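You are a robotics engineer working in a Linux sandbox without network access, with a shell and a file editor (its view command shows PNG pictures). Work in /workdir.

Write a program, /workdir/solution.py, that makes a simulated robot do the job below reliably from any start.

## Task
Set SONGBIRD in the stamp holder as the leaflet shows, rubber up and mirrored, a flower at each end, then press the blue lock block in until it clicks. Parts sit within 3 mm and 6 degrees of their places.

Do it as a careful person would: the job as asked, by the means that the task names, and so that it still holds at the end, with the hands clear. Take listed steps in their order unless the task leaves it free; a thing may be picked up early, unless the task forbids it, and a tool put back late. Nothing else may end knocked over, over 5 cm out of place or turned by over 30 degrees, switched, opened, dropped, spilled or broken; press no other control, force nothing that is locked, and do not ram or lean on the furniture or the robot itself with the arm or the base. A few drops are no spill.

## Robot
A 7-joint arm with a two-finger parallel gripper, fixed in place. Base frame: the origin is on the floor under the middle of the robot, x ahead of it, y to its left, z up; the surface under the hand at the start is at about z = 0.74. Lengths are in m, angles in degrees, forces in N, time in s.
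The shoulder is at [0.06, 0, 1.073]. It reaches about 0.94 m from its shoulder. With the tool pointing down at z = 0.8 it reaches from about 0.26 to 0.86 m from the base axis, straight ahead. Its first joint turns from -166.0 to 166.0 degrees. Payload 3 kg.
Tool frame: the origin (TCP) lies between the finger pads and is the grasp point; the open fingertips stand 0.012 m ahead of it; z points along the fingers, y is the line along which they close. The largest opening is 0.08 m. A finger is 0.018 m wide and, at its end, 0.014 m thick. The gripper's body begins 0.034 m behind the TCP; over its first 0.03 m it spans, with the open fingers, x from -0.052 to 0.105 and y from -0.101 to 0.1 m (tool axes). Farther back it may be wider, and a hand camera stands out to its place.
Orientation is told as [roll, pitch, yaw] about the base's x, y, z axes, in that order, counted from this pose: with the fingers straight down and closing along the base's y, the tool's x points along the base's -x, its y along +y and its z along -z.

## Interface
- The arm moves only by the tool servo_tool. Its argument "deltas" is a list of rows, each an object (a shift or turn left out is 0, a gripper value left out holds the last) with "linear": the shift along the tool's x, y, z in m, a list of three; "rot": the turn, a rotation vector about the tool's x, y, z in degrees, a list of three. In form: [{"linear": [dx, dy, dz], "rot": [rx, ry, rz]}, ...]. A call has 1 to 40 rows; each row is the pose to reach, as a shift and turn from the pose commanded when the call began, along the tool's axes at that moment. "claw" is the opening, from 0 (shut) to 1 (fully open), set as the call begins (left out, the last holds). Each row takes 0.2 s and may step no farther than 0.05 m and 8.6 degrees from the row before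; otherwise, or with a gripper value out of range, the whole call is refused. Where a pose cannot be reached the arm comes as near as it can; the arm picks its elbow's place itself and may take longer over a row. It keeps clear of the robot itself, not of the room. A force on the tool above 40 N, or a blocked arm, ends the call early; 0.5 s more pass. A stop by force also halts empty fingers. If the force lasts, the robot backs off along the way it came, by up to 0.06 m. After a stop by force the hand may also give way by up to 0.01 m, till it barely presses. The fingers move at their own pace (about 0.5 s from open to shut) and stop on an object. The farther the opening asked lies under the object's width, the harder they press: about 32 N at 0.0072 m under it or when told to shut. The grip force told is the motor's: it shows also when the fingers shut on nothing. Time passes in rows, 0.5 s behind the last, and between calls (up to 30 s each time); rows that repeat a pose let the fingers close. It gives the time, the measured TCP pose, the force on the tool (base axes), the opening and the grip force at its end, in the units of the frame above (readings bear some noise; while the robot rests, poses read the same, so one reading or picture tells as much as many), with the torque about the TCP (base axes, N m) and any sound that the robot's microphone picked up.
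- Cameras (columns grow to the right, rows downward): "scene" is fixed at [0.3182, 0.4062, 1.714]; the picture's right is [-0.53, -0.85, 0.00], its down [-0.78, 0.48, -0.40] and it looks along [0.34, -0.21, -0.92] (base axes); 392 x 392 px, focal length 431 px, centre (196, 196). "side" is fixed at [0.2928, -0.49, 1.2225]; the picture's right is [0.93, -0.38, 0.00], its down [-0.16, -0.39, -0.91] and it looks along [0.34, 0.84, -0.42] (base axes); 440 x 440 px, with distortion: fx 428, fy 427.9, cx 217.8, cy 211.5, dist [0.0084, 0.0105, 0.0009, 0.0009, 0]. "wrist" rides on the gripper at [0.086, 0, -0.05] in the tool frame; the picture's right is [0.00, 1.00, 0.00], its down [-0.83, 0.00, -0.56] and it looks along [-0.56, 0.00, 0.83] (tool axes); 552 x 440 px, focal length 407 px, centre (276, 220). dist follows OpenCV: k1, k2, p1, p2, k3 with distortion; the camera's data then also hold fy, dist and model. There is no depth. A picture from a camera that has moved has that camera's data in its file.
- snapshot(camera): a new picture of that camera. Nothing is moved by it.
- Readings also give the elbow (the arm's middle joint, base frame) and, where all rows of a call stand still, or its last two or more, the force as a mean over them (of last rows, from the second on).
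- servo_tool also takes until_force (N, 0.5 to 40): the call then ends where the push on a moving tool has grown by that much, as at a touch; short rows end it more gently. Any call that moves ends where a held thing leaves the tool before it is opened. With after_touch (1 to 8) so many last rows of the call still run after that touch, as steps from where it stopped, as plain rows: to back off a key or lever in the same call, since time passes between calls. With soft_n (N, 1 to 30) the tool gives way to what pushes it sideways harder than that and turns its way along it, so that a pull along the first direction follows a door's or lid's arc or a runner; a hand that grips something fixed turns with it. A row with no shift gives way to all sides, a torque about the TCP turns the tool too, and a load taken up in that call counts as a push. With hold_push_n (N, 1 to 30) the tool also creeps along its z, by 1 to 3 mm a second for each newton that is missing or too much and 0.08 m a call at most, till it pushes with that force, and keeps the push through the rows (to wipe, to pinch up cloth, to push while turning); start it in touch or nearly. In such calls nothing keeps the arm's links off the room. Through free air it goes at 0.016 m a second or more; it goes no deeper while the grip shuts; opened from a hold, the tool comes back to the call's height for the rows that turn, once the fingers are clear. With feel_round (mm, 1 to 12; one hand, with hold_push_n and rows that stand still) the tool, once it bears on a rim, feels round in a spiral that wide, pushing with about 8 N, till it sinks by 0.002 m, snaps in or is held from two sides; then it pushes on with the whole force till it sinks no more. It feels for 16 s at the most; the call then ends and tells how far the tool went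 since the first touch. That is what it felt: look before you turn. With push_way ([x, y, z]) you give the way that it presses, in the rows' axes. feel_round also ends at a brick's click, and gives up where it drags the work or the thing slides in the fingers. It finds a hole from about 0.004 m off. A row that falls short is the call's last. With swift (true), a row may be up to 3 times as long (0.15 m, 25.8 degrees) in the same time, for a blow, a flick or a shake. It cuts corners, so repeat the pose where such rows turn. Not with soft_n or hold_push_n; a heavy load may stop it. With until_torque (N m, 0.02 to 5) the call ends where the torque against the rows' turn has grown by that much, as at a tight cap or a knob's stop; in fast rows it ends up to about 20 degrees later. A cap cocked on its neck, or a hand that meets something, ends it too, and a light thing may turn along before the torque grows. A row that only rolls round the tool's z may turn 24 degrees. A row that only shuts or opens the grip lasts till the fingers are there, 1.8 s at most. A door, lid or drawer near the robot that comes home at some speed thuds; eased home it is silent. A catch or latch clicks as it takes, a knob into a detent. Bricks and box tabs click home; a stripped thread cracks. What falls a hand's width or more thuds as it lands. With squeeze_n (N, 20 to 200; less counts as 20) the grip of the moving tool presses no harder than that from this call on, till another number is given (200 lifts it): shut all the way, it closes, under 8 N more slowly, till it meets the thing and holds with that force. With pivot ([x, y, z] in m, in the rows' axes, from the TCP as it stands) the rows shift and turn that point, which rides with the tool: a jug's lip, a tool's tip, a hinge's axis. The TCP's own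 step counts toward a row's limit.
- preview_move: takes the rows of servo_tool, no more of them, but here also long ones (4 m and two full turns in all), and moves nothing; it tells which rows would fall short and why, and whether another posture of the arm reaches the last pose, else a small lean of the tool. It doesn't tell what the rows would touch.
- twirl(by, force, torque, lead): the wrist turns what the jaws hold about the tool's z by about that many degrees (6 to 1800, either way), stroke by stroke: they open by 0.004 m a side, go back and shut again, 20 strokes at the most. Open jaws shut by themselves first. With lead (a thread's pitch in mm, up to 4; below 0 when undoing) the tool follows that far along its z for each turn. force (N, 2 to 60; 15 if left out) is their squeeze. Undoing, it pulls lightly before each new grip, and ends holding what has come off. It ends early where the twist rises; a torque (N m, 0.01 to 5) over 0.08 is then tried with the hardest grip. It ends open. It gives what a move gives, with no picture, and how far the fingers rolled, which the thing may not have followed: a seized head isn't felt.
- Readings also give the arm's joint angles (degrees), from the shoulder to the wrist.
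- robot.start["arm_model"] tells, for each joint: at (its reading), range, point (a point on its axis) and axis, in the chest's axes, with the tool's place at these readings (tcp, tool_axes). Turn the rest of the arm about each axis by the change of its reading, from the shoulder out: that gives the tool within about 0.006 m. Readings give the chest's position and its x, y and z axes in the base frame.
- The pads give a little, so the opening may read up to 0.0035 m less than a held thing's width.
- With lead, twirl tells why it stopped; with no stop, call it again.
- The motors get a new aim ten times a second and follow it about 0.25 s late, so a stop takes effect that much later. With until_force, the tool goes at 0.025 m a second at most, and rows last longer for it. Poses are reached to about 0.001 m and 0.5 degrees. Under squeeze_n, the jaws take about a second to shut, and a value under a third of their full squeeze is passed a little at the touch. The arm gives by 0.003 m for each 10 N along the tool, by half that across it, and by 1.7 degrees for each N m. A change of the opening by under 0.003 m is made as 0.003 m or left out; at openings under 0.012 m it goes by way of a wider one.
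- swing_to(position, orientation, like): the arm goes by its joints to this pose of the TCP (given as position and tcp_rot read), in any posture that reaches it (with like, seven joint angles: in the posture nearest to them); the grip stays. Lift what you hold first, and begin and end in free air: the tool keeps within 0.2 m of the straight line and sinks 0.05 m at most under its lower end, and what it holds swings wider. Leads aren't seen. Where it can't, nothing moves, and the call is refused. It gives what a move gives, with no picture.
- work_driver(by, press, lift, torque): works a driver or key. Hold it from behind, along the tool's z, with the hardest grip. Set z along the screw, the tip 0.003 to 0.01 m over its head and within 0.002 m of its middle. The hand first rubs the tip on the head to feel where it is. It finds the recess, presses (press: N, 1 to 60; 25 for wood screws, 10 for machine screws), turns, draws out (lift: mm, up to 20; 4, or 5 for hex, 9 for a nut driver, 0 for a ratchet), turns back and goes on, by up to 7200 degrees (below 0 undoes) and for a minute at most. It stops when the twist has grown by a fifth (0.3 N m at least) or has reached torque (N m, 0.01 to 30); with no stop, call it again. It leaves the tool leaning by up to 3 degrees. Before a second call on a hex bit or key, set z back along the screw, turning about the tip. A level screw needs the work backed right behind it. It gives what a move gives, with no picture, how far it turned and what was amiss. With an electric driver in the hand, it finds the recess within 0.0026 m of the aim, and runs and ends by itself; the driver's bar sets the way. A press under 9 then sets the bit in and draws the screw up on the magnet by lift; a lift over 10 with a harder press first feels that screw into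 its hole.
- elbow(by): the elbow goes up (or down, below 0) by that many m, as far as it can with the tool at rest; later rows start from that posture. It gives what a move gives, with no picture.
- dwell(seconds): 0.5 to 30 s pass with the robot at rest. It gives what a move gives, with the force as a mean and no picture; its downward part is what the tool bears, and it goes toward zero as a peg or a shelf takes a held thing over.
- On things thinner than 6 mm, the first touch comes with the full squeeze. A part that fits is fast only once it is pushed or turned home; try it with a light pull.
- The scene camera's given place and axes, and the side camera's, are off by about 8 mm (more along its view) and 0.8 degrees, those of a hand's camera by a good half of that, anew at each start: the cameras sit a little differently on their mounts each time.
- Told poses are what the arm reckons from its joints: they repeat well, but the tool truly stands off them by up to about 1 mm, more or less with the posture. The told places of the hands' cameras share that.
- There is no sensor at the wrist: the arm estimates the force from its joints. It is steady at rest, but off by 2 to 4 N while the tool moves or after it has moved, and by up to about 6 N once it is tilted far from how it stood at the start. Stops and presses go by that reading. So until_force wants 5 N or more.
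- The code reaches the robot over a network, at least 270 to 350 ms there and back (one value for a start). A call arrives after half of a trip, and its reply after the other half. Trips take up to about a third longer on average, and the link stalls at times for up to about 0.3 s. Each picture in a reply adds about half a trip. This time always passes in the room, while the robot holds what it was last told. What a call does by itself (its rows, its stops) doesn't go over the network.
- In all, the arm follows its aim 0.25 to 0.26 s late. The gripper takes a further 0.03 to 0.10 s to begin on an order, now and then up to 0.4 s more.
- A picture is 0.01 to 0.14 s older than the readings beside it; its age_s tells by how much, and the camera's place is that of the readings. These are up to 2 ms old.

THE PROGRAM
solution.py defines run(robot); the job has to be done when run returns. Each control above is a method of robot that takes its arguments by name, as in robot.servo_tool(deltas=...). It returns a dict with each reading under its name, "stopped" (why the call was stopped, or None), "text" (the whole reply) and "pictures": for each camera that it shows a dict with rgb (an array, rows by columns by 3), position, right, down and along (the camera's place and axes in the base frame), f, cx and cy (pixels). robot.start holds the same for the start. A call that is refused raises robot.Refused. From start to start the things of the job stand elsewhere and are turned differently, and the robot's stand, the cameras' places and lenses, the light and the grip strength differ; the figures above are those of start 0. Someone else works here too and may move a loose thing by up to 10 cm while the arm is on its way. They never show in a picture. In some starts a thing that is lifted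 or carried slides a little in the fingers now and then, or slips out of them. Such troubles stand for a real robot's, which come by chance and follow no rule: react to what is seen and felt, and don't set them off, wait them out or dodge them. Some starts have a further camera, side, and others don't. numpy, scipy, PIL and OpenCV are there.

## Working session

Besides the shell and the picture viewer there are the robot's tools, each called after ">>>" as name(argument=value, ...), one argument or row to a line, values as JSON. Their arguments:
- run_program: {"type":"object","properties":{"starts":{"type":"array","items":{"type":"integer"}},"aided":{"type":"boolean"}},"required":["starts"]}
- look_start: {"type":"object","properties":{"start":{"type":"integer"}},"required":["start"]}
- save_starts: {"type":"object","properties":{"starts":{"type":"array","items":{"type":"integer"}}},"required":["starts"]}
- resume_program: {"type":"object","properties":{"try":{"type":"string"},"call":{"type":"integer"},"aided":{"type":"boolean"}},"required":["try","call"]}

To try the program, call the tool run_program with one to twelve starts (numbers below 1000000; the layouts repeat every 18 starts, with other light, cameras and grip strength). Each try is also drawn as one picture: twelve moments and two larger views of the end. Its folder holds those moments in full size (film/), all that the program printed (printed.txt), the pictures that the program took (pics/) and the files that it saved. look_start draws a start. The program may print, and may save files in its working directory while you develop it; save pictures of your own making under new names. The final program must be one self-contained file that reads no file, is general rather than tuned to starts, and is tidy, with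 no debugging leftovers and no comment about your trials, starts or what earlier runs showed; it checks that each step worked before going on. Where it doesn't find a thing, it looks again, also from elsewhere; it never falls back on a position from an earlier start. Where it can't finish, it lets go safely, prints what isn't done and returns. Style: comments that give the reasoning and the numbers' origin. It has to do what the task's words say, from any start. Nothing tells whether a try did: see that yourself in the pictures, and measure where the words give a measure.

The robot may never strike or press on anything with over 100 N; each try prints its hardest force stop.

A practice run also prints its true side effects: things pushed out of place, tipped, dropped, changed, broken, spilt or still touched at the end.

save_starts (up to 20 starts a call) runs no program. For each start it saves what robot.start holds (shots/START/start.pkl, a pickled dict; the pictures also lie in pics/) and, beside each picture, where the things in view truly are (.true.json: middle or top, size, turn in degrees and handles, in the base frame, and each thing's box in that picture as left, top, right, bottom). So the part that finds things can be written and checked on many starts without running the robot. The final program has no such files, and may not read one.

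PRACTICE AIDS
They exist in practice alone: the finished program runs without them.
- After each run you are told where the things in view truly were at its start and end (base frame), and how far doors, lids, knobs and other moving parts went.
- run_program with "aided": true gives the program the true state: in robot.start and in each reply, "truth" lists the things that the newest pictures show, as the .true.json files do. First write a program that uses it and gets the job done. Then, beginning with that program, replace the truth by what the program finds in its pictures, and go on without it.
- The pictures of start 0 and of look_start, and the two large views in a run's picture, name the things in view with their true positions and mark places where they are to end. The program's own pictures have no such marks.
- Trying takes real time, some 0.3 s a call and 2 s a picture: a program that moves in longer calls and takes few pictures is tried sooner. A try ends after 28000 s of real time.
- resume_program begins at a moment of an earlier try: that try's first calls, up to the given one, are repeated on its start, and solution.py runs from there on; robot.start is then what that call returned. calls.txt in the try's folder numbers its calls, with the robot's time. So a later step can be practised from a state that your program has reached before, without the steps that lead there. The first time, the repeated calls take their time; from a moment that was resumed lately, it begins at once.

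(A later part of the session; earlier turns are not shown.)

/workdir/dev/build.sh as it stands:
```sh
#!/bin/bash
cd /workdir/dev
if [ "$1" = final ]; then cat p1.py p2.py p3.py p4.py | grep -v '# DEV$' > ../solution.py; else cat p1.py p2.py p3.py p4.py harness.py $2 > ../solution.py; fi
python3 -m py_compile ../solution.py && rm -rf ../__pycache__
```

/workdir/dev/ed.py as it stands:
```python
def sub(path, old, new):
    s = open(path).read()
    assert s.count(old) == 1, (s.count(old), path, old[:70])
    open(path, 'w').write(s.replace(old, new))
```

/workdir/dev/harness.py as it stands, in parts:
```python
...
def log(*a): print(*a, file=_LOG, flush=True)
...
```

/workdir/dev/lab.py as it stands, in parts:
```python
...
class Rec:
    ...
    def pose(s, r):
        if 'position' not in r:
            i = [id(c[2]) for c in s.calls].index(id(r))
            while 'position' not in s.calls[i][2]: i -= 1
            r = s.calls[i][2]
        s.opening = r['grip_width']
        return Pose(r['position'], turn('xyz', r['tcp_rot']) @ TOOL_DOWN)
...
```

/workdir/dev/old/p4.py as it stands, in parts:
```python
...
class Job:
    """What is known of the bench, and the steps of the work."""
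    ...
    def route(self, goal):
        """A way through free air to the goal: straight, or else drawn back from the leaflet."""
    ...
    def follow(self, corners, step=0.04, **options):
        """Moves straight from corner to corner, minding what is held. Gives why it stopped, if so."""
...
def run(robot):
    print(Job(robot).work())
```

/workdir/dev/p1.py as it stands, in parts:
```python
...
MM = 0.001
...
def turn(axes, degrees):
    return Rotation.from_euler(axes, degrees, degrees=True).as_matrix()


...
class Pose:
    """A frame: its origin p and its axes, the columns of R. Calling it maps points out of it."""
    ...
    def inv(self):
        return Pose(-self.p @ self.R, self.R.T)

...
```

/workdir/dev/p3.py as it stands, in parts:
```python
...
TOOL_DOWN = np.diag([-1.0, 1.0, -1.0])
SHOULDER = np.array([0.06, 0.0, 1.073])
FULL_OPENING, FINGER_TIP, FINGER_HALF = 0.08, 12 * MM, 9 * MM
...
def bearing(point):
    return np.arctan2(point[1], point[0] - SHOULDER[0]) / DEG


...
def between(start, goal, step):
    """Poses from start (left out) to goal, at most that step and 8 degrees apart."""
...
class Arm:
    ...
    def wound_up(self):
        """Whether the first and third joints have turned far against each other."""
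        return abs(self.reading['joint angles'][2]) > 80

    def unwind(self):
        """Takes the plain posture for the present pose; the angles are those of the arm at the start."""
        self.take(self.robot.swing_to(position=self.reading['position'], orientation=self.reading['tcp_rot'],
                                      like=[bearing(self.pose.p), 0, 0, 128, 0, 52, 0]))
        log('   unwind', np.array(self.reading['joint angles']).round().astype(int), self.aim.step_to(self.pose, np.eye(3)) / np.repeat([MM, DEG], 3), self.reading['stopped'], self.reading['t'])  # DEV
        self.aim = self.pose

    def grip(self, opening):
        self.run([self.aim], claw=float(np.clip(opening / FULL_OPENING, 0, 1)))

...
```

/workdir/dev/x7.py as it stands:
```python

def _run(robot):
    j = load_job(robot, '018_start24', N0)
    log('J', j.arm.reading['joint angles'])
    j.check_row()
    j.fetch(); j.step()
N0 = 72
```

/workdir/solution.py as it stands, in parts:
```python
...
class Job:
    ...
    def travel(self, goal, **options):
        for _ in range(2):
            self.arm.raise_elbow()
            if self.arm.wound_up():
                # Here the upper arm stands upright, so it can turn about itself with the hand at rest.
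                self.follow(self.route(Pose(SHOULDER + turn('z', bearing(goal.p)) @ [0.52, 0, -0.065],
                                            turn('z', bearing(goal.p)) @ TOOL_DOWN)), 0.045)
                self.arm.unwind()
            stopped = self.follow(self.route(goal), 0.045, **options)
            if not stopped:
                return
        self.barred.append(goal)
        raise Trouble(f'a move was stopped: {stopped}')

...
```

>>> resume_program(
  try="018_start24",
  call=72,
  aided=true,
)

```text
start 24: the program ran to its end; ended at 246 s after 36 calls; force stops 0; side effects: none; picture: runs/020_start24/film.png
truly, at the start (base frame, m): brass stamp holder middle [0.567, 0.25, 0.763], turned 43.0 degrees; flower block middle [0.64, 0.49, 0.762], turned -33.0 degrees; letter d block middle [0.759, 0.292, 0.762], turned 77.0 degrees; letter r block middle [0.67, -0.026, 0.762], turned 44.0 degrees; letter i block middle [0.808, 0.464, 0.762], turned 41.0 degrees; letter b block middle [0.742, 0.084, 0.762], turned -123.0 degrees; letter g block middle [0.797, -0.088, 0.762], turned -137.0 degrees; letter n block middle [0.666, 0.384, 0.762], turned 96.0 degrees; letter o block middle [0.63, 0.091, 0.762], turned 39.0 degrees; letter s block middle [0.711, 0.431, 0.762], turned -93.0 degrees; flower block middle [0.653, -0.12, 0.762], turned 99.0 degrees; blue lock block middle [0.768, -0.171, 0.761], turned -123.0 degrees
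truly, at the end (base frame, m): brass stamp holder middle [0.567, 0.25, 0.763], turned 43.0 degrees; flower block middle [0.504, 0.191, 0.78], turned 43.0 degrees; letter d block middle [0.707, 0.221, 0.762], turned 78.0 degrees; letter r block middle [0.67, -0.026, 0.762], turned 44.0 degrees; letter i block middle [0.808, 0.464, 0.762], turned 41.0 degrees; letter b block middle [0.742, 0.084, 0.762], turned -123.0 degrees; letter g block middle [0.797, -0.088, 0.762], turned -137.0 degrees; letter n block middle [0.666, 0.384, 0.762], turned 96.0 degrees; letter o block middle [0.63, 0.091, 0.762], turned 39.0 degrees; letter s block middle [0.711, 0.431, 0.762], turned -93.0 degrees; flower block middle [0.653, -0.12, 0.762], turned 99.0 degrees; blue lock block middle [0.768, -0.171, 0.761], turned -123.0 degrees; word stamp project board middle [0.666, 0.22, 0.747], turned -89.0 degrees; letter e block middle [0.721, 0.011, 0.762], turned -88.0 degrees; letter a block middle [0.63, 0.444, 0.762], turned -89.0 degrees; word stamp leaflet middle [0.945, 0.151, 0.873], turned -89.0 degrees
```

```bash
cd /workdir/dev; sed -E 's/err \[[^]]*\]//; s/F \[[^]]*\]//' ../runs/020_start24/log.txt | cut -c1-150 | head -30; python3 - <<'EOF'
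import pickle
st,c=pickle.load(open('/workdir/runs/020_start24/calls.pkl','rb'))
for n,k,o in c:
    if n=='swing_to': print(k); print(o['text'][:900])
EOF
```

```text
J [-77.3, 23.7, 98.8, 150.0, -63.0, 12.0, -146.7]
   elbow [ -98   11  124  155  -18    3 -181] [0.7 0.6 0.9 0.  0.  0. ]
   elbow [ -98   11  124  155  -18    3 -180] [ 0.1 -0.2  0.   0.   0.   0. ]
   move [463.4 328.1 1008.0 y-140.9 t180.0]   t 161.1  w 0.0331 J [-98   1 138 129   0  52   0]  
   unwind [-98   1 137 129   0  52   0] [-0.04 -0.53 -0.27 -0.09  0.11  0.22] None 166.8
   move [469.8 333.3 974.1 y-32.0 t150.0]   t 172.2  w 0.0331 J [-86  -4 131 133 -39  44 -74]  
   look #8
   elbow [-86  -4 131 133 -39  44 -74] [-0.    0.22  0.69  0.05 -0.03  0.  ]
   elbow [-86  -4 131 133 -39  44 -74] [0. 0. 0. 0. 0. 0.]
   move [530.4 221.7 1008.0 y-154.8 t180.0]   t 180.2  w 0.0331 J [-98   1 123 129  -1  51   1]  
   unwind [-140    1  165  129    0   51    0] [-0.42 -0.43  0.27  0.05  0.06 -0.03] None 185.6
   move [576.0 243.3 973.1 y-47.0 t150.0]   t 191.1  w 0.0331 J [-110  -12  140  125  -32   44  -78]  
   look #14
holder [ 0.65  1.03  1.15  0.28 -0.17 -0.01] [0.99 1.  ] [567.2 250.5 777.3 y43.0 t0.7]
  row flower [ 0.19  0.47  0.42 -0.04  0.03 -0.14] 1.0 0.75 1
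scan D(1.6,0.8,-0.7,-0) N?(1.2,1.8,-0.7,-180) A(1.7,2.9,-0.7,2)
   elbow [-110  -12  140  125  -32   44  -78] [ 0.2   0.1   0.7   0.02 -0.23  0.  ]
   elbow [-110  -12  140  125  -32   44  -78] [0. 0. 0. 0. 0. 0.]
   move [539.8 200.5 1008.0 y-157.3 t180.0]   t 199.6  w 0.0331 J [-102    1  124  129    0   52    0]  
   unwind [-101    1  124  129    0   52    0] [-0.13  0.09 -0.41  0.01  0.08  0.11] None 204.8
   move [760.6 292.8 830.4 y-13.5 t176.0] {'claw': np.float64(0.31499999999999995)}  t 210.5  w 0.0251 J [-131  -61  141   72   38   56 -160]  
   look #20
scan D(-0.4,0.2,-0.7,0)
pick D [758.6 292.2 772.7 y-12.8 t176.0] opening 0.025200000000000004
   move [758.6 292.2 798.0 y-12.8 t176.0] {'claw': np.float64(0.31500000000000006)}  t 212.6  w 0.0251 J [-132  -64  142   71   39   54 -161]  
   move [758.6 292.2 772.7 y-12.8 t176.0] {'until_force': 8}  t 215.1  w 0.0251 J [-131  -68  140   69   44   54 -162]  
   move [758.6 292.3 773.0 y-12.8 t176.0] {'claw': 0.0}  t 216.6  w 0.0163 J [-131  -68  140   69   44   54 -162]  
   move [758.7 292.3 828.2 y-12.8 t176.0]   t 218.4  w 0.0163 J [-129  -63  137   72   42   57 -162]  
   look #25
held 1.48 [ 0.44  0.18 -1.07  0.    0.06  0.06] [-0.5 0.2 12.3 y-90.0 t176.2]
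{'position': [0.4632, 0.3278, 1.0079], 'orientation': [0.0, 0.2, 39.3], 'like': [np.float64(39.11097391796676), 0, 0, 128, 0, 52, 0]}
t: 166.8
position: [0.4633, 0.3275, 1.0077]
tcp_rot: [0.0, 0.2, 39.4]
force: [1.2, -1.5, 0.7]
ft_torque: [0.14, 0.07, 0.05]
grip_width: 0.0331
grip_force: 0.1
joint angles: [-98.1, 0.6, 137.2, 129.0, -0.5, 51.6, 0.1]
elbow: [0.124, 0.049, 1.3899]
chest position: [0.0001, -0.0, 1.073]
chest axes: [[1.0, 0.0, 0.0], [0.0, 1.0, 0.0], [0.0, 0.0, 1.0]]
{'position': [0.5299, 0.2214, 1.0081], 'orientation': [0.1, -0.1, 25.2], 'like': [np.float64(25.22812918533294), 0, 0, 128, 0, 52, 0]}
t: 185.6
position: [0.5298, 0.2212, 1.0083]
tcp_rot: [0.1, 0.0, 25.2]
force: [-0.2, -0.8, 0.3]
ft_torque: [0.15, 0.03, 0.01]
grip_width: 0.0331
grip_force: 0.1
joint angles: [-139.5, 0.6, 164.7, 129.1, -0.1, 51.4, 0.1]
elbow: [0.1321, 0.0329, 1.3901]
chest position: [0.0001, -0.0, 1.073]
chest axes: [[1.0, 0.0, 0.0], [0.0, 1.0, 0.0], [0.0, 0.0, 1.0]]
{'position': [0.5396, 0.2005, 1.0077], 'orientation': [0.2, 0.1, 22.7], 'like': [np.float64(22.687693650406146), 0, 0, 128, 0, 52, 0]}
t: 204.8
position: [0.5396, 0.2006, 1.0075]
tcp_rot: [0.1, 0.1, 22.8]
force: [0.3, -2.0, 0.0]
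ft_torque: [0.22, 0.09, 0.04]
grip_width: 0.0331
grip_force: 0.0
joint angles: [-101.3, 0.7, 124.0, 128.9, -0.5, 51.5, 0.2]
elbow: [0.1349, 0.0279, 1.3899]
chest position: [0.0001, -0.0, 1.073]
chest axes: [[1.0, 0.0, 0.0], [0.0, 1.0, 0.0], [0.0, 0.0, 1.0]]
{'position': [0.5518, 0.1674, 1.0076], 'orientation': [-0.1, -0.4, 19.0], 'like': [np.float64(18.797663789308867), 0, 0, 128, 0, 52, 0]}
t: 230.5
position: [0.5517, 0.1676, 1.0074]
tcp_rot: [-0.1, -0.2, 18.7]
force: [0.0, -2.0, 2.2]
ft_torque: [0.22, -0.02, 0.16]
grip_width: 0.0163
grip_force: 30.9
joint angles: [14.7, -0.5, 4.2, 129.3, -0.1, 51.0, 0.2]
elbow: [0.1349, 0.0259, 1.3899]
chest position: [0.0001, -0.0, 1.073]
chest axes: [[1.0, 0.0, 0.0], [0.0, 1.0, 0.0], [0.0, 0.0, 1.0]]
```

```bash
cd /workdir/dev; python3 - <<'EOF'
from ed import sub
sub('p4.py', '''                # Here the upper arm stands upright, so it can turn about itself with the hand at rest.
                self.follow(self.route(Pose(SHOULDER + turn('z', bearing(goal.p)) @ [0.52, 0, -0.065],
                                            turn('z', bearing(goal.p)) @ TOOL_DOWN)), 0.045)
''', '''                # High up and drawn in, the arm has room to change its posture.
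                self.follow(self.route(Pose(SHOULDER, turn('z', bearing(goal.p))) @ Pose([0.45, 0, -0.04], TOOL_DOWN)), 0.045)
''')
sub('p3.py', '''"""Takes the plain posture for the present pose; the angles are those of the arm at the start."""''', '''"""Takes the plain posture for the present pose, with the arm's joints in one upright plane."""''')
sub('p3.py', "like=[bearing(self.pose.p), 0, 0, 128, 0, 52, 0]", "like=[float(bearing(self.pose.p)), -12, 0, 135, 0, 57, 0]")
EOF
./build.sh dev x7.py
```

```text
(no output)
```

>>> resume_program(
  try="018_start24",
  call=72,
  aided=true,
)

```text
start 24: the program ran to its end; ended at 198 s after 24 calls; force stops 0; side effects: none; picture: runs/021_start24/film.png
truly, at the start (base frame, m): brass stamp holder middle [0.567, 0.25, 0.763], turned 43.0 degrees; flower block middle [0.64, 0.49, 0.762], turned -33.0 degrees; letter d block middle [0.759, 0.292, 0.762], turned 77.0 degrees; letter r block middle [0.67, -0.026, 0.762], turned 44.0 degrees; letter i block middle [0.808, 0.464, 0.762], turned 41.0 degrees; letter b block middle [0.742, 0.084, 0.762], turned -123.0 degrees; letter g block middle [0.797, -0.088, 0.762], turned -137.0 degrees; letter n block middle [0.666, 0.384, 0.762], turned 96.0 degrees; letter o block middle [0.63, 0.091, 0.762], turned 39.0 degrees; letter s block middle [0.711, 0.431, 0.762], turned -93.0 degrees; flower block middle [0.653, -0.12, 0.762], turned 99.0 degrees; blue lock block middle [0.768, -0.171, 0.761], turned -123.0 degrees
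truly, at the end (base frame, m): brass stamp holder middle [0.567, 0.25, 0.763], turned 43.0 degrees; flower block middle [0.504, 0.191, 0.78], turned 43.0 degrees; letter d block middle [0.705, 0.221, 0.762], turned 77.0 degrees; letter r block middle [0.67, -0.026, 0.762], turned 44.0 degrees; letter i block middle [0.808, 0.464, 0.762], turned 41.0 degrees; letter b block middle [0.742, 0.084, 0.762], turned -123.0 degrees; letter g block middle [0.797, -0.088, 0.762], turned -137.0 degrees; letter n block middle [0.666, 0.384, 0.762], turned 96.0 degrees; letter o block middle [0.63, 0.091, 0.762], turned 39.0 degrees; letter s block middle [0.711, 0.431, 0.762], turned -93.0 degrees; flower block middle [0.653, -0.12, 0.762], turned 99.0 degrees; blue lock block middle [0.768, -0.171, 0.761], turned -123.0 degrees; word stamp project board middle [0.666, 0.22, 0.747], turned -89.0 degrees; letter e block middle [0.721, 0.011, 0.762], turned -88.0 degrees; letter a block middle [0.63, 0.444, 0.762], turned -89.0 degrees; word stamp leaflet middle [0.945, 0.151, 0.873], turned -89.0 degrees
```

```bash
cd /workdir/dev; sed -E 's/err \[[^]]*\]//; s/F \[[^]]*\]//' ../runs/021_start24/log.txt | cut -c1-130 | head -22
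```

```text
J [-77.3, 23.7, 98.8, 150.0, -63.0, 12.0, -146.7]
   elbow [ -97   11  124  155  -18    3 -180] [0.9 0.9 0.9 0.  0.  0. ]
   elbow [ -98   11  124  155  -18    3 -180] [ 0.  -0.3  0.   0.   0.   0. ]
   move [408.9 284.1 1033.0 y-140.8 t180.0]   t 161.1  w 0.0331 J [-101   18  141  140  -14   55   11]  
   unwind [ 38 -14   1 140   0  54   0] [-0.22 -0.23 -0.2  -0.22  0.16  0.13] None 166.4
   move [469.8 333.7 974.1 y-32.0 t150.0]   t 171.1  w 0.0331 J [ 41   3   5 133 -43  46 -71]  
   look #8
   move [576.5 243.3 972.9 y-47.0 t150.0]   t 173.6  w 0.0331 J [ 33  10  -2 124 -41  47 -73]  
   look #10
holder [-0.1   0.81  0.14  0.09 -0.09 -0.02] [1. 1.] [566.8 249.8 776.2 y43.0 t0.5]
  row flower [ 0.22  0.43  0.48 -0.04  0.02 -0.06] 1.0 0.77 1
scan O?(-0.7,-0.3,-0.7,180) D(0.5,-0.4,-0.7,-0) N?(0.5,0.2,-0.7,-180) A(1.3,1.0,-0.7,1)
   move [759.5 291.6 829.2 y-13.3 t176.0] {'claw': np.float64(0.31500000000000006)}  t 177.5  w 0.0251 J [  15   54   12   74  -15
   look #12
scan D(0.2,-0.5,-0.7,-0)
pick D [759.2 291.5 772.7 y-13.3 t176.0] opening 0.0252
   move [759.2 291.5 798.0 y-13.3 t176.0] {'claw': np.float64(0.315)}  t 179.5  w 0.0251 J [  15   57   11   73  -16   48 -135]  
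   move [759.2 291.5 772.7 y-13.3 t176.0] {'until_force': 8}  t 182.0  w 0.0251 J [  15   60   11   72  -16   47 -136]  
   move [759.2 291.6 772.9 y-13.3 t176.0] {'claw': 0.0}  t 183.4  w 0.0163 J [  15   60   11   72  -16   47 -136]  
   move [759.1 291.6 826.7 y-13.2 t175.9]   t 185.3  w 0.0163 J [  14   54   12   74  -16   50 -136]  
   look #17
held 1.46 [ 0.12  0.26 -0.29  0.01  0.02  0.04] [-0.6 0.3 12.8 y-89.7 t175.9]
```

```bash
cd /workdir/dev; python3 - <<'EOF'
from ed import sub
sub('p4.py', "            if self.arm.wound_up():", "            if self.arm.wound_up() and not self.held:")
EOF
cat > x6.py <<'EOF'

# ---- stress: forced drops
_rng = np.random.default_rng(int(time.time())); _follow = Job.follow
_due = set(_rng.choice(11, 3, replace=False).tolist()) | ({10} if _rng.random() < .4 else set())
def _follow2(s, corners, step=0.04, **o):
    if s.held and len(s.row) in _due and 'until_force' not in o:
        pts = [s.arm.aim] + corners; poses = [p for a, b in zip(pts, pts[1:]) for p in between(a, b, step)]
        Q = s.holder.inv()(np.array([p.p for p in poses]))
        ks = [k for k, q in enumerate(Q) if abs(q[0]) < .13 and abs(q[1]) < .05 and q[2] > 0.04]
        if ks:
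            k = int(_rng.choice(ks)); _due.discard(len(s.row))
            s.arm.run(poses[:max(k - 1, 1)]); w = s.arm.opening
            log('FORCED', s.held.kind, (Q[k] / MM).round())
            nxt = poses[min(k + 1, len(poses) - 1)]
            s.arm.run(poses[max(k - 1, 1):k + 2] or [nxt], claw=float((w + 5 * MM) / FULL_OPENING)); s.arm.grip(0)
            corners = [nxt]
    return _follow(s, corners, step, **o)
Job.follow = _follow2
EOF
./build.sh dev x6.py
```

```text
(no output)
```

>>> run_program(
  starts=[13,25,0,2,4,9,10,15],
  aided=true,
)

```text
start 13: the program ran to its end; ended at 739 s after 435 calls; force stops 0; side effects: none; picture: runs/022_start13/film.png
truly, at the start (base frame, m): brass stamp holder middle [0.446, 0.433, 0.763], turned -38.0 degrees; flower block middle [0.31, 0.67, 0.762], turned -48.0 degrees; letter d block middle [0.52, 0.605, 0.762], turned -77.0 degrees; letter r block middle [0.685, 0.309, 0.762], turned -9.0 degrees; letter i block middle [0.441, 0.792, 0.762], turned -126.0 degrees; letter b block middle [0.65, 0.436, 0.762], turned -18.0 degrees; letter g block middle [0.777, 0.299, 0.762], turned -149.0 degrees; letter n block middle [0.443, 0.548, 0.762], turned -148.0 degrees; letter o block middle [0.631, 0.373, 0.762], turned 56.0 degrees; letter s block middle [0.487, 0.721, 0.762], turned -63.0 degrees; flower block middle [0.735, 0.213, 0.762], turned -97.0 degrees; blue lock block middle [0.808, 0.255, 0.761], turned -168.0 degrees; letter a block middle [0.352, 0.628, 0.762], turned -45.0 degrees; word stamp project board middle [0.532, 0.49, 0.747], turned -45.0 degrees; letter t block middle [0.334, 0.759, 0.762], turned -49.0 degrees
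truly, at the end (base frame, m): brass stamp holder middle [0.446, 0.434, 0.763], turned -38.0 degrees; flower block middle [0.496, 0.395, 0.78], turned -38.0 degrees; letter d block middle [0.391, 0.477, 0.78], turned -38.0 degrees; letter r block middle [0.405, 0.466, 0.78], turned -38.0 degrees; letter i block middle [0.416, 0.458, 0.78], turned -38.0 degrees; letter b block middle [0.427, 0.448, 0.78], turned -37.0 degrees; letter g block middle [0.442, 0.438, 0.78], turned -37.0 degrees; letter n block middle [0.455, 0.427, 0.78], turned -37.0 degrees; letter o block middle [0.47, 0.416, 0.78], turned -38.0 degrees; letter s block middle [0.484, 0.405, 0.78], turned -37.0 degrees; flower block middle [0.378, 0.487, 0.78], turned -38.0 degrees; blue lock block middle [0.512, 0.383, 0.779], turned 143.0 degrees; word stamp project board middle [0.533, 0.49, 0.747], turned -45.0 degrees; letter a block middle [0.352, 0.628, 0.762], turned -45.0 degrees; letter t block middle [0.335, 0.759, 0.762], turned -49.0 degrees; word stamp leaflet middle [0.723, 0.681, 0.873], turned -45.0 degrees
R slipped out of the fingers
I slipped out of the fingers
flower slipped out of the fingers
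Done: SONGBIRD is set and the lock block has clicked.

start 25: the program ran to its end; ended at 1209 s after 476 calls; force stops 0; side effects: none; picture: runs/022_start25/film.png
truly, at the start (base frame, m): brass stamp holder middle [0.526, 0.237, 0.762], turned 11.0 degrees; flower block middle [0.654, 0.491, 0.762], turned -46.0 degrees; letter d block middle [0.747, 0.342, 0.762], turned -165.0 degrees; letter r block middle [0.623, 0.027, 0.762], turned 39.0 degrees; letter i block middle [0.723, 0.49, 0.762], turned -87.0 degrees; letter b block middle [0.761, 0.138, 0.762], turned -6.0 degrees; letter g block middle [0.813, -0.059, 0.762], turned 48.0 degrees; letter n block middle [0.678, 0.338, 0.762], turned -122.0 degrees; letter o block middle [0.644, 0.102, 0.762], turned -51.0 degrees; letter s block middle [0.748, 0.435, 0.762], turned -85.0 degrees; flower block middle [0.664, -0.044, 0.762], turned 34.0 degrees; blue lock block middle [0.741, -0.157, 0.761], turned 32.0 degrees; letter a block middle [0.643, 0.445, 0.762], turned -90.0 degrees
truly, at the end (base frame, m): brass stamp holder middle [0.546, 0.237, 0.762], turned 11.0 degrees; flower block middle [0.461, 0.22, 0.778], turned 11.0 degrees; letter d block middle [0.477, 0.223, 0.778], turned 11.0 degrees; letter r block middle [0.48, 0.171, 0.749], turned 150.0 degrees; letter i block middle [0.723, 0.49, 0.762], turned -87.0 degrees; letter b block middle [0.761, 0.138, 0.762], turned -6.0 degrees; letter g block middle [0.813, -0.059, 0.762], turned 48.0 degrees; letter n block middle [0.678, 0.338, 0.762], turned -122.0 degrees; letter o block middle [0.644, 0.102, 0.762], turned -51.0 degrees; letter s block middle [0.748, 0.435, 0.762], turned -85.0 degrees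; flower block middle [0.664, -0.044, 0.762], turned 34.0 degrees; blue lock block middle [0.741, -0.157, 0.761], turned 32.0 degrees; word stamp project board middle [0.673, 0.22, 0.747], turned -90.0 degrees; letter e block middle [0.723, 0.01, 0.762], turned -89.0 degrees; letter a block middle [0.643, 0.445, 0.762], turned -90.0 degrees
R slipped out of the fingers
the fingers met something beside R
found no way to grip R
found no way to grip R
found no way to grip R
the fingers met something beside R
found no way to grip R
found no way to grip R
found no way to grip R
found no way to grip R
found no way to grip R
found no way to grip R
found no way to grip R
the fingers met something beside R
Not done: not in place are R, I, B, G, N, O, S, flower, lock.
Not done: the lock block has not clicked.

start 0: the program ran to its end; ended at 1029 s after 584 calls; force stops 0; side effects: none; picture: runs/022_start0/film.png
truly, at the start (base frame, m): brass stamp holder middle [0.534, 0.271, 0.762], turned -125.0 degrees; flower block middle [0.632, 0.567, 0.762], turned 100.0 degrees; letter d block middle [0.75, 0.419, 0.762], turned 171.0 degrees; letter r block middle [0.624, 0.045, 0.762], turned -4.0 degrees; letter i block middle [0.682, 0.53, 0.762], turned 23.0 degrees; letter b block middle [0.796, 0.181, 0.762], turned 118.0 degrees; letter g block middle [0.804, 0.016, 0.762], turned -174.0 degrees; letter n block middle [0.662, 0.384, 0.762], turned -59.0 degrees; letter o block middle [0.643, 0.105, 0.762], turned -89.0 degrees; letter s block middle [0.69, 0.489, 0.762], turned -72.0 degrees; flower block middle [0.665, 0.021, 0.762], turned -79.0 degrees; blue lock block middle [0.684, -0.077, 0.761], turned -13.0 degrees; letter a block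 middle [0.643, 0.495, 0.762], turned -90.0 degrees; word stamp project board middle [0.673, 0.27, 0.747], turned -90.0 degrees
truly, at the end (base frame, m): brass stamp holder middle [0.56, 0.274, 0.763], turned -106.0 degrees; flower block middle [0.544, 0.213, 0.78], turned 74.0 degrees; letter d block middle [0.579, 0.342, 0.78], turned -106.0 degrees; letter r block middle [0.575, 0.325, 0.78], turned -106.0 degrees; letter i block middle [0.57, 0.31, 0.78], turned -106.0 degrees; letter b block middle [0.567, 0.297, 0.78], turned -106.0 degrees; letter g block middle [0.561, 0.28, 0.78], turned -106.0 degrees; letter n block middle [0.557, 0.263, 0.78], turned -106.0 degrees; letter o block middle [0.552, 0.246, 0.78], turned -106.0 degrees; letter s block middle [0.548, 0.229, 0.78], turned -106.0 degrees; flower block middle [0.583, 0.358, 0.78], turned -106.0 degrees; blue lock block middle [0.538, 0.194, 0.779], turned 74.0 degrees; word stamp project board middle [0.673, 0.27, 0.747], turned -90.0 degrees; letter a block middle [0.643, 0.495, 0.762], turned -90.0 degrees; letter e block middle [0.723, 0.06, 0.762], turned -89.0 degrees; word stamp leaflet middle [0.952, 0.262, 0.873], turned -90.0 degrees
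R slipped out of the fingers
I slipped out of the fingers
could not line up over S
flower slipped out of the fingers
the fingers did not close on flower
Done: SONGBIRD is set and the lock block has clicked.

start 2: the program ran to its end; ended at 1003 s after 535 calls; force stops 0; side effects: none; picture: runs/022_start2/film.png
truly, at the start (base frame, m): brass stamp holder middle [0.463, 0.403, 0.763], turned 141.0 degrees; flower block middle [0.324, 0.683, 0.762], turned 115.0 degrees; letter d block middle [0.514, 0.554, 0.762], turned 48.0 degrees; letter r block middle [0.667, 0.301, 0.762], turned -46.0 degrees; letter i block middle [0.421, 0.766, 0.762], turned -128.0 degrees; letter b block middle [0.638, 0.475, 0.762], turned 65.0 degrees; letter g block middle [0.755, 0.326, 0.762], turned -43.0 degrees; letter n block middle [0.457, 0.56, 0.762], turned -25.0 degrees; letter o block middle [0.642, 0.357, 0.762], turned 23.0 degrees; letter s block middle [0.451, 0.673, 0.762], turned 96.0 degrees; flower block middle [0.719, 0.283, 0.762], turned -71.0 degrees; blue lock block middle [0.86, 0.278, 0.761], turned -110.0 degrees; letter a block middle [0.349, 0.621, 0.762], turned -45.0 degrees; letter t block middle [0.332, 0.752, 0.762], turned -49.0 degrees; word stamp project board middle [0.529, 0.482, 0.747], turned -45.0 degrees
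truly, at the end (base frame, m): brass stamp holder middle [0.463, 0.403, 0.763], turned 141.0 degrees; flower block middle [0.414, 0.444, 0.78], turned 141.0 degrees; letter d block middle [0.518, 0.359, 0.78], turned 141.0 degrees; letter r block middle [0.504, 0.37, 0.78], turned 141.0 degrees; letter i block middle [0.493, 0.379, 0.78], turned 141.0 degrees; letter b block middle [0.482, 0.388, 0.78], turned 141.0 degrees; letter g block middle [0.468, 0.399, 0.78], turned 141.0 degrees; letter n block middle [0.454, 0.41, 0.78], turned 141.0 degrees; letter o block middle [0.44, 0.422, 0.78], turned 141.0 degrees; letter s block middle [0.426, 0.433, 0.78], turned 141.0 degrees; flower block middle [0.531, 0.348, 0.78], turned -39.0 degrees; blue lock block middle [0.399, 0.455, 0.779], turned 141.0 degrees; word stamp project board middle [0.529, 0.482, 0.747], turned -45.0 degrees; letter e block middle [0.713, 0.369, 0.762], turned -44.0 degrees; letter a block middle [0.35, 0.621, 0.762], turned -45.0 degrees
B slipped out of the fingers
N slipped out of the fingers
lock slipped out of the fingers
Done: SONGBIRD is set and the lock block has clicked.

start 4: the program ran to its end; ended at 2537 s after 1268 calls; force stops 0; side effects: none; picture: runs/022_start4/film.png
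truly, at the start (base frame, m): brass stamp holder middle [0.478, 0.34, 0.762], turned -119.0 degrees; flower block middle [0.384, 0.639, 0.762], turned -21.0 degrees; letter d block middle [0.552, 0.526, 0.762], turned -21.0 degrees; letter r block middle [0.772, 0.249, 0.762], turned -95.0 degrees; letter i block middle [0.477, 0.651, 0.762], turned -62.0 degrees; letter b block middle [0.715, 0.365, 0.762], turned 82.0 degrees; letter g block middle [0.856, 0.265, 0.762], turned 152.0 degrees; letter n block middle [0.501, 0.555, 0.762], turned -66.0 degrees; letter o block middle [0.646, 0.325, 0.762], turned -121.0 degrees; letter s block middle [0.517, 0.615, 0.762], turned 103.0 degrees; flower block middle [0.783, 0.19, 0.762], turned -43.0 degrees; blue lock block middle [0.871, 0.214, 0.761], turned -45.0 degrees
truly, at the end (base frame, m): brass stamp holder middle [0.452, 0.314, 0.76], turned -124.0 degrees; flower block middle [0.384, 0.639, 0.762], turned -21.0 degrees; letter d block middle [0.49, 0.371, 0.781], turned -124.0 degrees; letter r block middle [0.48, 0.357, 0.78], turned -124.0 degrees; letter i block middle [0.473, 0.345, 0.779], turned -124.0 degrees; letter b block middle [0.463, 0.331, 0.778], turned -124.0 degrees; letter g block middle [0.856, 0.265, 0.762], turned 152.0 degrees; letter n block middle [0.501, 0.555, 0.762], turned -66.0 degrees; letter o block middle [0.646, 0.325, 0.762], turned -121.0 degrees; letter s block middle [0.517, 0.615, 0.762], turned 103.0 degrees; flower block middle [0.499, 0.385, 0.782], turned -124.0 degrees; blue lock block middle [0.871, 0.214, 0.761], turned -45.0 degrees; letter t block middle [0.407, 0.683, 0.762], turned -49.0 degrees; letter a block middle [0.424, 0.552, 0.762], turned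 -45.0 degrees; word stamp leaflet middle [0.789, 0.616, 0.873], turned -46.0 degrees; word stamp project board middle [0.604, 0.413, 0.747], turned -45.0 degrees
flower slipped out of the fingers
D is not where it was
R slipped out of the fingers
could not find I
could not find I
could not find I
could not find I
could not find I
could not find I
could not find I
could not find I
could not find I
could not find I
could not find I
could not find I
could not find I
could not find I
could not find I
could not find I
could not find I
could not find I
could not find I
could not find I
Not done: not in place are I, B, G, N, O, S, flower, lock.
Not done: the lock block has not clicked.

start 9: the program ran to its end; ended at 1756 s after 730 calls; force stops 0; side effects: none; picture: runs/022_start9/film.png
truly, at the start (base frame, m): brass stamp holder middle [0.541, 0.109, 0.762], turned 51.0 degrees; flower block middle [0.637, 0.434, 0.762], turned 19.0 degrees; letter d block middle [0.689, 0.282, 0.762], turned 144.0 degrees; letter r block middle [0.62, -0.069, 0.762], turned -136.0 degrees; letter i block middle [0.688, 0.423, 0.762], turned -164.0 degrees; letter b block middle [0.725, 0.002, 0.762], turned -108.0 degrees; letter g block middle [0.723, -0.178, 0.762], turned 23.0 degrees; letter n block middle [0.653, 0.274, 0.762], turned -4.0 degrees; letter o block middle [0.663, -0.051, 0.762], turned -165.0 degrees; letter s block middle [0.683, 0.325, 0.762], turned -79.0 degrees; flower block middle [0.667, -0.157, 0.762], turned 22.0 degrees; blue lock block middle [0.697, -0.28, 0.761], turned -70.0 degrees
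truly, at the end (base frame, m): brass stamp holder middle [0.541, 0.109, 0.762], turned 51.0 degrees; flower block middle [0.486, 0.042, 0.778], turned -129.0 degrees; letter d block middle [0.496, 0.055, 0.778], turned 51.0 degrees; letter r block middle [0.507, 0.068, 0.778], turned 51.0 degrees; letter i block middle [0.539, 0.109, 0.772], turned -180.0 degrees; letter b block middle [0.725, 0.002, 0.762], turned -108.0 degrees; letter g block middle [0.723, -0.178, 0.762], turned 23.0 degrees; letter n block middle [0.653, 0.274, 0.762], turned -4.0 degrees; letter o block middle [0.663, -0.051, 0.762], turned -165.0 degrees; letter s block middle [0.683, 0.325, 0.762], turned -79.0 degrees; flower block middle [0.667, -0.157, 0.762], turned 22.0 degrees; blue lock block middle [0.697, -0.28, 0.761], turned -70.0 degrees; word stamp project board middle [0.673, 0.12, 0.747], turned -90.0 degrees; letter a block middle [0.643, 0.345, 0.762], turned -90.0 degrees; letter e block middle [0.723, -0.09, 0.762], turned -89.0 degrees; word stamp leaflet middle [0.943, 0.12, 0.873], turned -90.0 degrees
R slipped out of the fingers
I slipped out of the fingers
found no way to grip I
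found no way to grip I
found no way to grip I
found no way to grip I
found no way to grip I
found no way to grip I
found no way to grip I
found no way to grip I
found no way to grip I
found no way to grip I
found no way to grip I
found no way to grip I
found no way to grip I
found no way to grip I
found no way to grip I
Not done: not in place are I, B, G, N, O, S, flower, lock.
Not done: the lock block has not clicked.

start 10: the program ran to its end; ended at 914 s after 527 calls; force stops 0; side effects: none; picture: runs/022_start10/film.png
truly, at the start (base frame, m): brass stamp holder middle [0.536, 0.122, 0.763], turned -107.0 degrees; flower block middle [0.621, 0.428, 0.762], turned 10.0 degrees; letter d block middle [0.751, 0.255, 0.762], turned -85.0 degrees; letter r block middle [0.676, -0.108, 0.762], turned 3.0 degrees; letter i block middle [0.695, 0.407, 0.762], turned -150.0 degrees; letter b block middle [0.71, 0.04, 0.762], turned -26.0 degrees; letter g block middle [0.759, -0.151, 0.762], turned -152.0 degrees; letter n block middle [0.667, 0.235, 0.762], turned -153.0 degrees; letter o block middle [0.637, -0.071, 0.762], turned -170.0 degrees; letter s block middle [0.811, 0.301, 0.762], turned 4.0 degrees; flower block middle [0.622, -0.157, 0.762], turned 40.0 degrees; blue lock block middle [0.745, -0.201, 0.761], turned 44.0 degrees; letter a block middle [0.643, 0.345, 0.762], turned -90.0 degrees
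truly, at the end (base frame, m): brass stamp holder middle [0.562, 0.122, 0.763], turned -107.0 degrees; flower block middle [0.587, 0.204, 0.78], turned -107.0 degrees; letter d block middle [0.583, 0.189, 0.78], turned -107.0 degrees; letter r block middle [0.578, 0.172, 0.78], turned -107.0 degrees; letter i block middle [0.573, 0.158, 0.78], turned -108.0 degrees; letter b block middle [0.569, 0.144, 0.78], turned -107.0 degrees; letter g block middle [0.563, 0.127, 0.78], turned -107.0 degrees; letter n block middle [0.558, 0.111, 0.78], turned -107.0 degrees; letter o block middle [0.553, 0.094, 0.78], turned -107.0 degrees; letter s block middle [0.548, 0.077, 0.78], turned -107.0 degrees; flower block middle [0.543, 0.061, 0.78], turned 73.0 degrees; blue lock block middle [0.537, 0.043, 0.779], turned 73.0 degrees; word stamp project board middle [0.673, 0.12, 0.747], turned -90.0 degrees; letter a block middle [0.643, 0.345, 0.762], turned -90.0 degrees; word stamp leaflet middle [0.945, 0.129, 0.873], turned -89.0 degrees; letter e block middle [0.723, -0.09, 0.762], turned -89.0 degrees
flower slipped out of the fingers
I slipped out of the fingers
flower is not where it was
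flower slipped out of the fingers
Done: SONGBIRD is set and the lock block has clicked.

start 15: the program ran to its end; ended at 809 s after 465 calls; force stops 0; side effects: none; picture: runs/022_start15/film.png
truly, at the start (base frame, m): brass stamp holder middle [0.666, 0.125, 0.763], turned 179.0 degrees; flower block middle [0.693, 0.355, 0.762], turned -93.0 degrees; letter d block middle [0.751, 0.201, 0.762], turned -101.0 degrees; letter r block middle [0.687, -0.17, 0.762], turned -107.0 degrees; letter i block middle [0.807, 0.318, 0.762], turned -14.0 degrees; letter b block middle [0.781, -0.042, 0.762], turned -165.0 degrees; letter g block middle [0.733, -0.192, 0.762], turned -10.0 degrees; letter n block middle [0.684, 0.189, 0.762], turned 57.0 degrees; letter o block middle [0.693, -0.095, 0.762], turned -89.0 degrees; letter s block middle [0.773, 0.28, 0.762], turned -94.0 degrees; flower block middle [0.693, -0.215, 0.762], turned -88.0 degrees; blue lock block middle [0.796, -0.247, 0.761], turned -179.0 degrees
truly, at the end (base frame, m): brass stamp holder middle [0.666, 0.125, 0.763], turned 179.0 degrees; flower block middle [0.603, 0.126, 0.78], turned 179.0 degrees; letter d block middle [0.736, 0.123, 0.78], turned 179.0 degrees; letter r block middle [0.719, 0.124, 0.78], turned 179.0 degrees; letter i block middle [0.704, 0.124, 0.78], turned 179.0 degrees; letter b block middle [0.69, 0.124, 0.78], turned 179.0 degrees; letter g block middle [0.672, 0.124, 0.78], turned 179.0 degrees; letter n block middle [0.654, 0.125, 0.78], turned 179.0 degrees; letter o block middle [0.637, 0.125, 0.78], turned 179.0 degrees; letter s block middle [0.619, 0.126, 0.78], turned 179.0 degrees; flower block middle [0.753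, 0.123, 0.78], turned 179.0 degrees; blue lock block middle [0.583, 0.126, 0.779], turned 179.0 degrees; word stamp project board middle [0.723, 0.07, 0.747], turned -90.0 degrees; letter e block middle [0.773, -0.14, 0.762], turned -89.0 degrees; word stamp leaflet middle [0.996, 0.101, 0.873], turned -91.0 degrees; letter a block middle [0.693, 0.295, 0.762], turned -90.0 degrees
flower slipped out of the fingers
R slipped out of the fingers
S slipped out of the fingers
Done: SONGBIRD is set and the lock block has clicked.
```

```bash
cd /workdir/dev; python3 rep.py 22 | cut -c1-520
```

```text
022_start0 cpu 44.04 Done: SO | odd; tumbled I 0.38 1.0 t153.8]; shift; 
   FORCED R [82. 19. 50.]; #119 R slipped out of the fingers; odd; tumbled R 0.85 0.7 t90.6]; 
   FORCED I [ 19. -10.  50.]; #206 I slipped out of the fingers; odd; tumbled I 0.86 0.67 t89.4]; #232 slid -2,2,0; #385 could not line up over S; 
   FORCED flower [-79. -34.  50.]; #448 flower slipped out of the fingers; odd; tumbled flower 0.92 0.81 t89.6]; #467 the fingers did not close on flower; odd; tumbled flower 0.9 0.83 t89.5]; #554 slid 1,-4,0; #558 slid 0,3,0; #562 slid 0,-3,0; #574 snap 22
022_start2 cpu 56.14 Done: SO | 
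   FORCED B [-62. -16.  50.]; #136 B slipped out of the fingers; odd; tumbled B 0.83 0.58 t89.0]; #162 slid -0,-2,0; tumbled B 0.96 0.72 t89.2]; 
   FORCED N [-35. -17.  49.]; #257 N slipped out of the fingers; odd; tumbled N 0.87 0.55 t88.7]; #285 slid -5,2,-0; tumbled lock 0.97 0.96 t0.2]; 
   FORCED lock [25. -7. 50.]; #426 lock slipped out of the fingers; tumbled lock 0.87 0.96 t179.5]; tumbled lock 0.94 0.97 t90.0]; tumbled lock 0.93 0.96 t0.1]; #525 snap 22
022_start4 cpu 118.4 Not done | odd; tumbled D 0.44 1.0 t173.1]; tumbled N 0.53 1.0 t171.7]; tumbled O 0.35 1.0 t177.4]; tumbled I 0.0 1.0 t121.8]; tumbled S 0.32 1.0 t166.3]; tumbled B 0.41 1.0 t175.4]; odd; odd; shift; 
   FORCED flower [52. 18. 60.]; #92 flower slipped out of the fingers; odd; tumbled flower 0.84 0.78 t89.8]; tumbled flower 0.87 0.83 t90.4]; #191 D is not where it was; 
   FORCED R [47. 17. 59.]; #225 R slipped out of the fingers; odd; tumbled R 0.86 0.65 t89.1]; tumbled R 0.86 0.61 t89.3]; #393 ROW BAD from 3; #437 could not find I; #482 could not find I; #527 could not find I; #571 could not find I; #614 could not find I; #655 could not find I; #698 could not find I; #741 could not find I; #784 could not find I; #827 could not find I; #870 could not find I; #913 could not find I; #958 could not find I; #1001 could not find I; #1044 could not find I; #1085 could not find I; odd; 
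022_start9 cpu 424.2 Not done | odd; odd; odd; tumbled I 0.43 1.0 t155.4]; odd; 
   FORCED R [-65. -21.  55.]; #144 R slipped out of the fingers; odd; tumbled R 0.84 0.67 t90.8]; 
   FORCED I [-16.   7.  53.]; #218 I slipped out of the fingers; odd; tumbled I 0.8 0.2 t91.8]; odd; tumbled I 0.79 0.71 t89.2]; leaflet; #249 found no way to grip I; odd; tumbled I 0.69 0.63 t92.3]; #274 found no way to grip I; odd; tumbled I 0.71 0.6 t92.0]; #309 found no way to grip I; odd; tumbled I 0.78 0.18 t89.6]; odd; tumbled I 0.8 0.66 t90.3]; #353 found no way to grip I; odd; tumbled I 0.32 0.84 t126.8]; odd; tumbled I 0.72 0.73 t90.8]; #396 found no way to grip I; odd; tumbled I 0.89 0.18 t91.3]; odd; tu
022_start10 cpu 45.80 Done: SO | odd; tumbled S 0.44 1.0 t169.4]; tumbled I 0.0 1.0 t114.5]; tumbled N 0.42 1.0 t169.2]; odd; shift; 
   FORCED flower [-95. -16.  50.]; #71 flower slipped out of the fingers; 
   FORCED I [-53.  11.  50.]; #168 I slipped out of the fingers; odd; #187 gone N; tumbled I 0.88 0.64 t89.9]; odd; tumbled N 0.86 0.55 t88.5]; tumbled I 0.86 0.76 t89.8]; #235 slid -3,2,-0; #439 gone flower; #439 flower is not where it was; 
   FORCED flower [117.  26.  51.]; #451 flower slipped out of the fingers; odd; #517 snap 22
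022_start13 cpu 22.52 Done: SO | 
   FORCED R [79.  4. 51.]; #75 R slipped out of the fingers; 
   FORCED I [-73.   0.  50.]; #132 I slipped out of the fingers; odd; tumbled I 0.94 0.68 t90.9]; 
   FORCED flower [-64.  43.  51.]; #354 flower slipped out of the fingers; #425 snap 22
022_start15 cpu 38.78 Done: SO | odd; tumbled O 0.32 1.0 t173.6]; tumbled I 0.0 1.0 t116.1]; tumbled S 0.39 1.0 t164.4]; tumbled R 0.0 1.0 t126.3]; odd; 
   FORCED flower [ 56. -18.  50.]; #58 flower slipped out of the fingers; odd; 
   FORCED R [56. 19. 50.]; #131 R slipped out of the fingers; odd; 
   FORCED S [ 20. -39.  51.]; #325 S slipped out of the fingers; odd; #456 snap 15
022_start25 cpu 533.3 Not done | shift; 
   FORCED R [-51. -17.  52.]; #89 R slipped out of the fingers; odd; tumbled R 0.9 0.68 t89.6]; #108 the fingers met something beside R; odd; tumbled R 0.96 0.64 t89.5]; leaflet; #146 found no way to grip R; odd; tumbled R 0.96 0.71 t89.4]; #179 found no way to grip R; odd; tumbled R 0.87 0.71 t88.3]; #207 found no way to grip R; odd; tumbled R 0.89 0.72 t89.7]; #234 the fingers met something beside R; odd; tumbled R 0.95 0.68 t89.4]; #266 found no way to grip R; odd; tumbled R 0.88 0.72 t88.2]; #294 found no way t
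```

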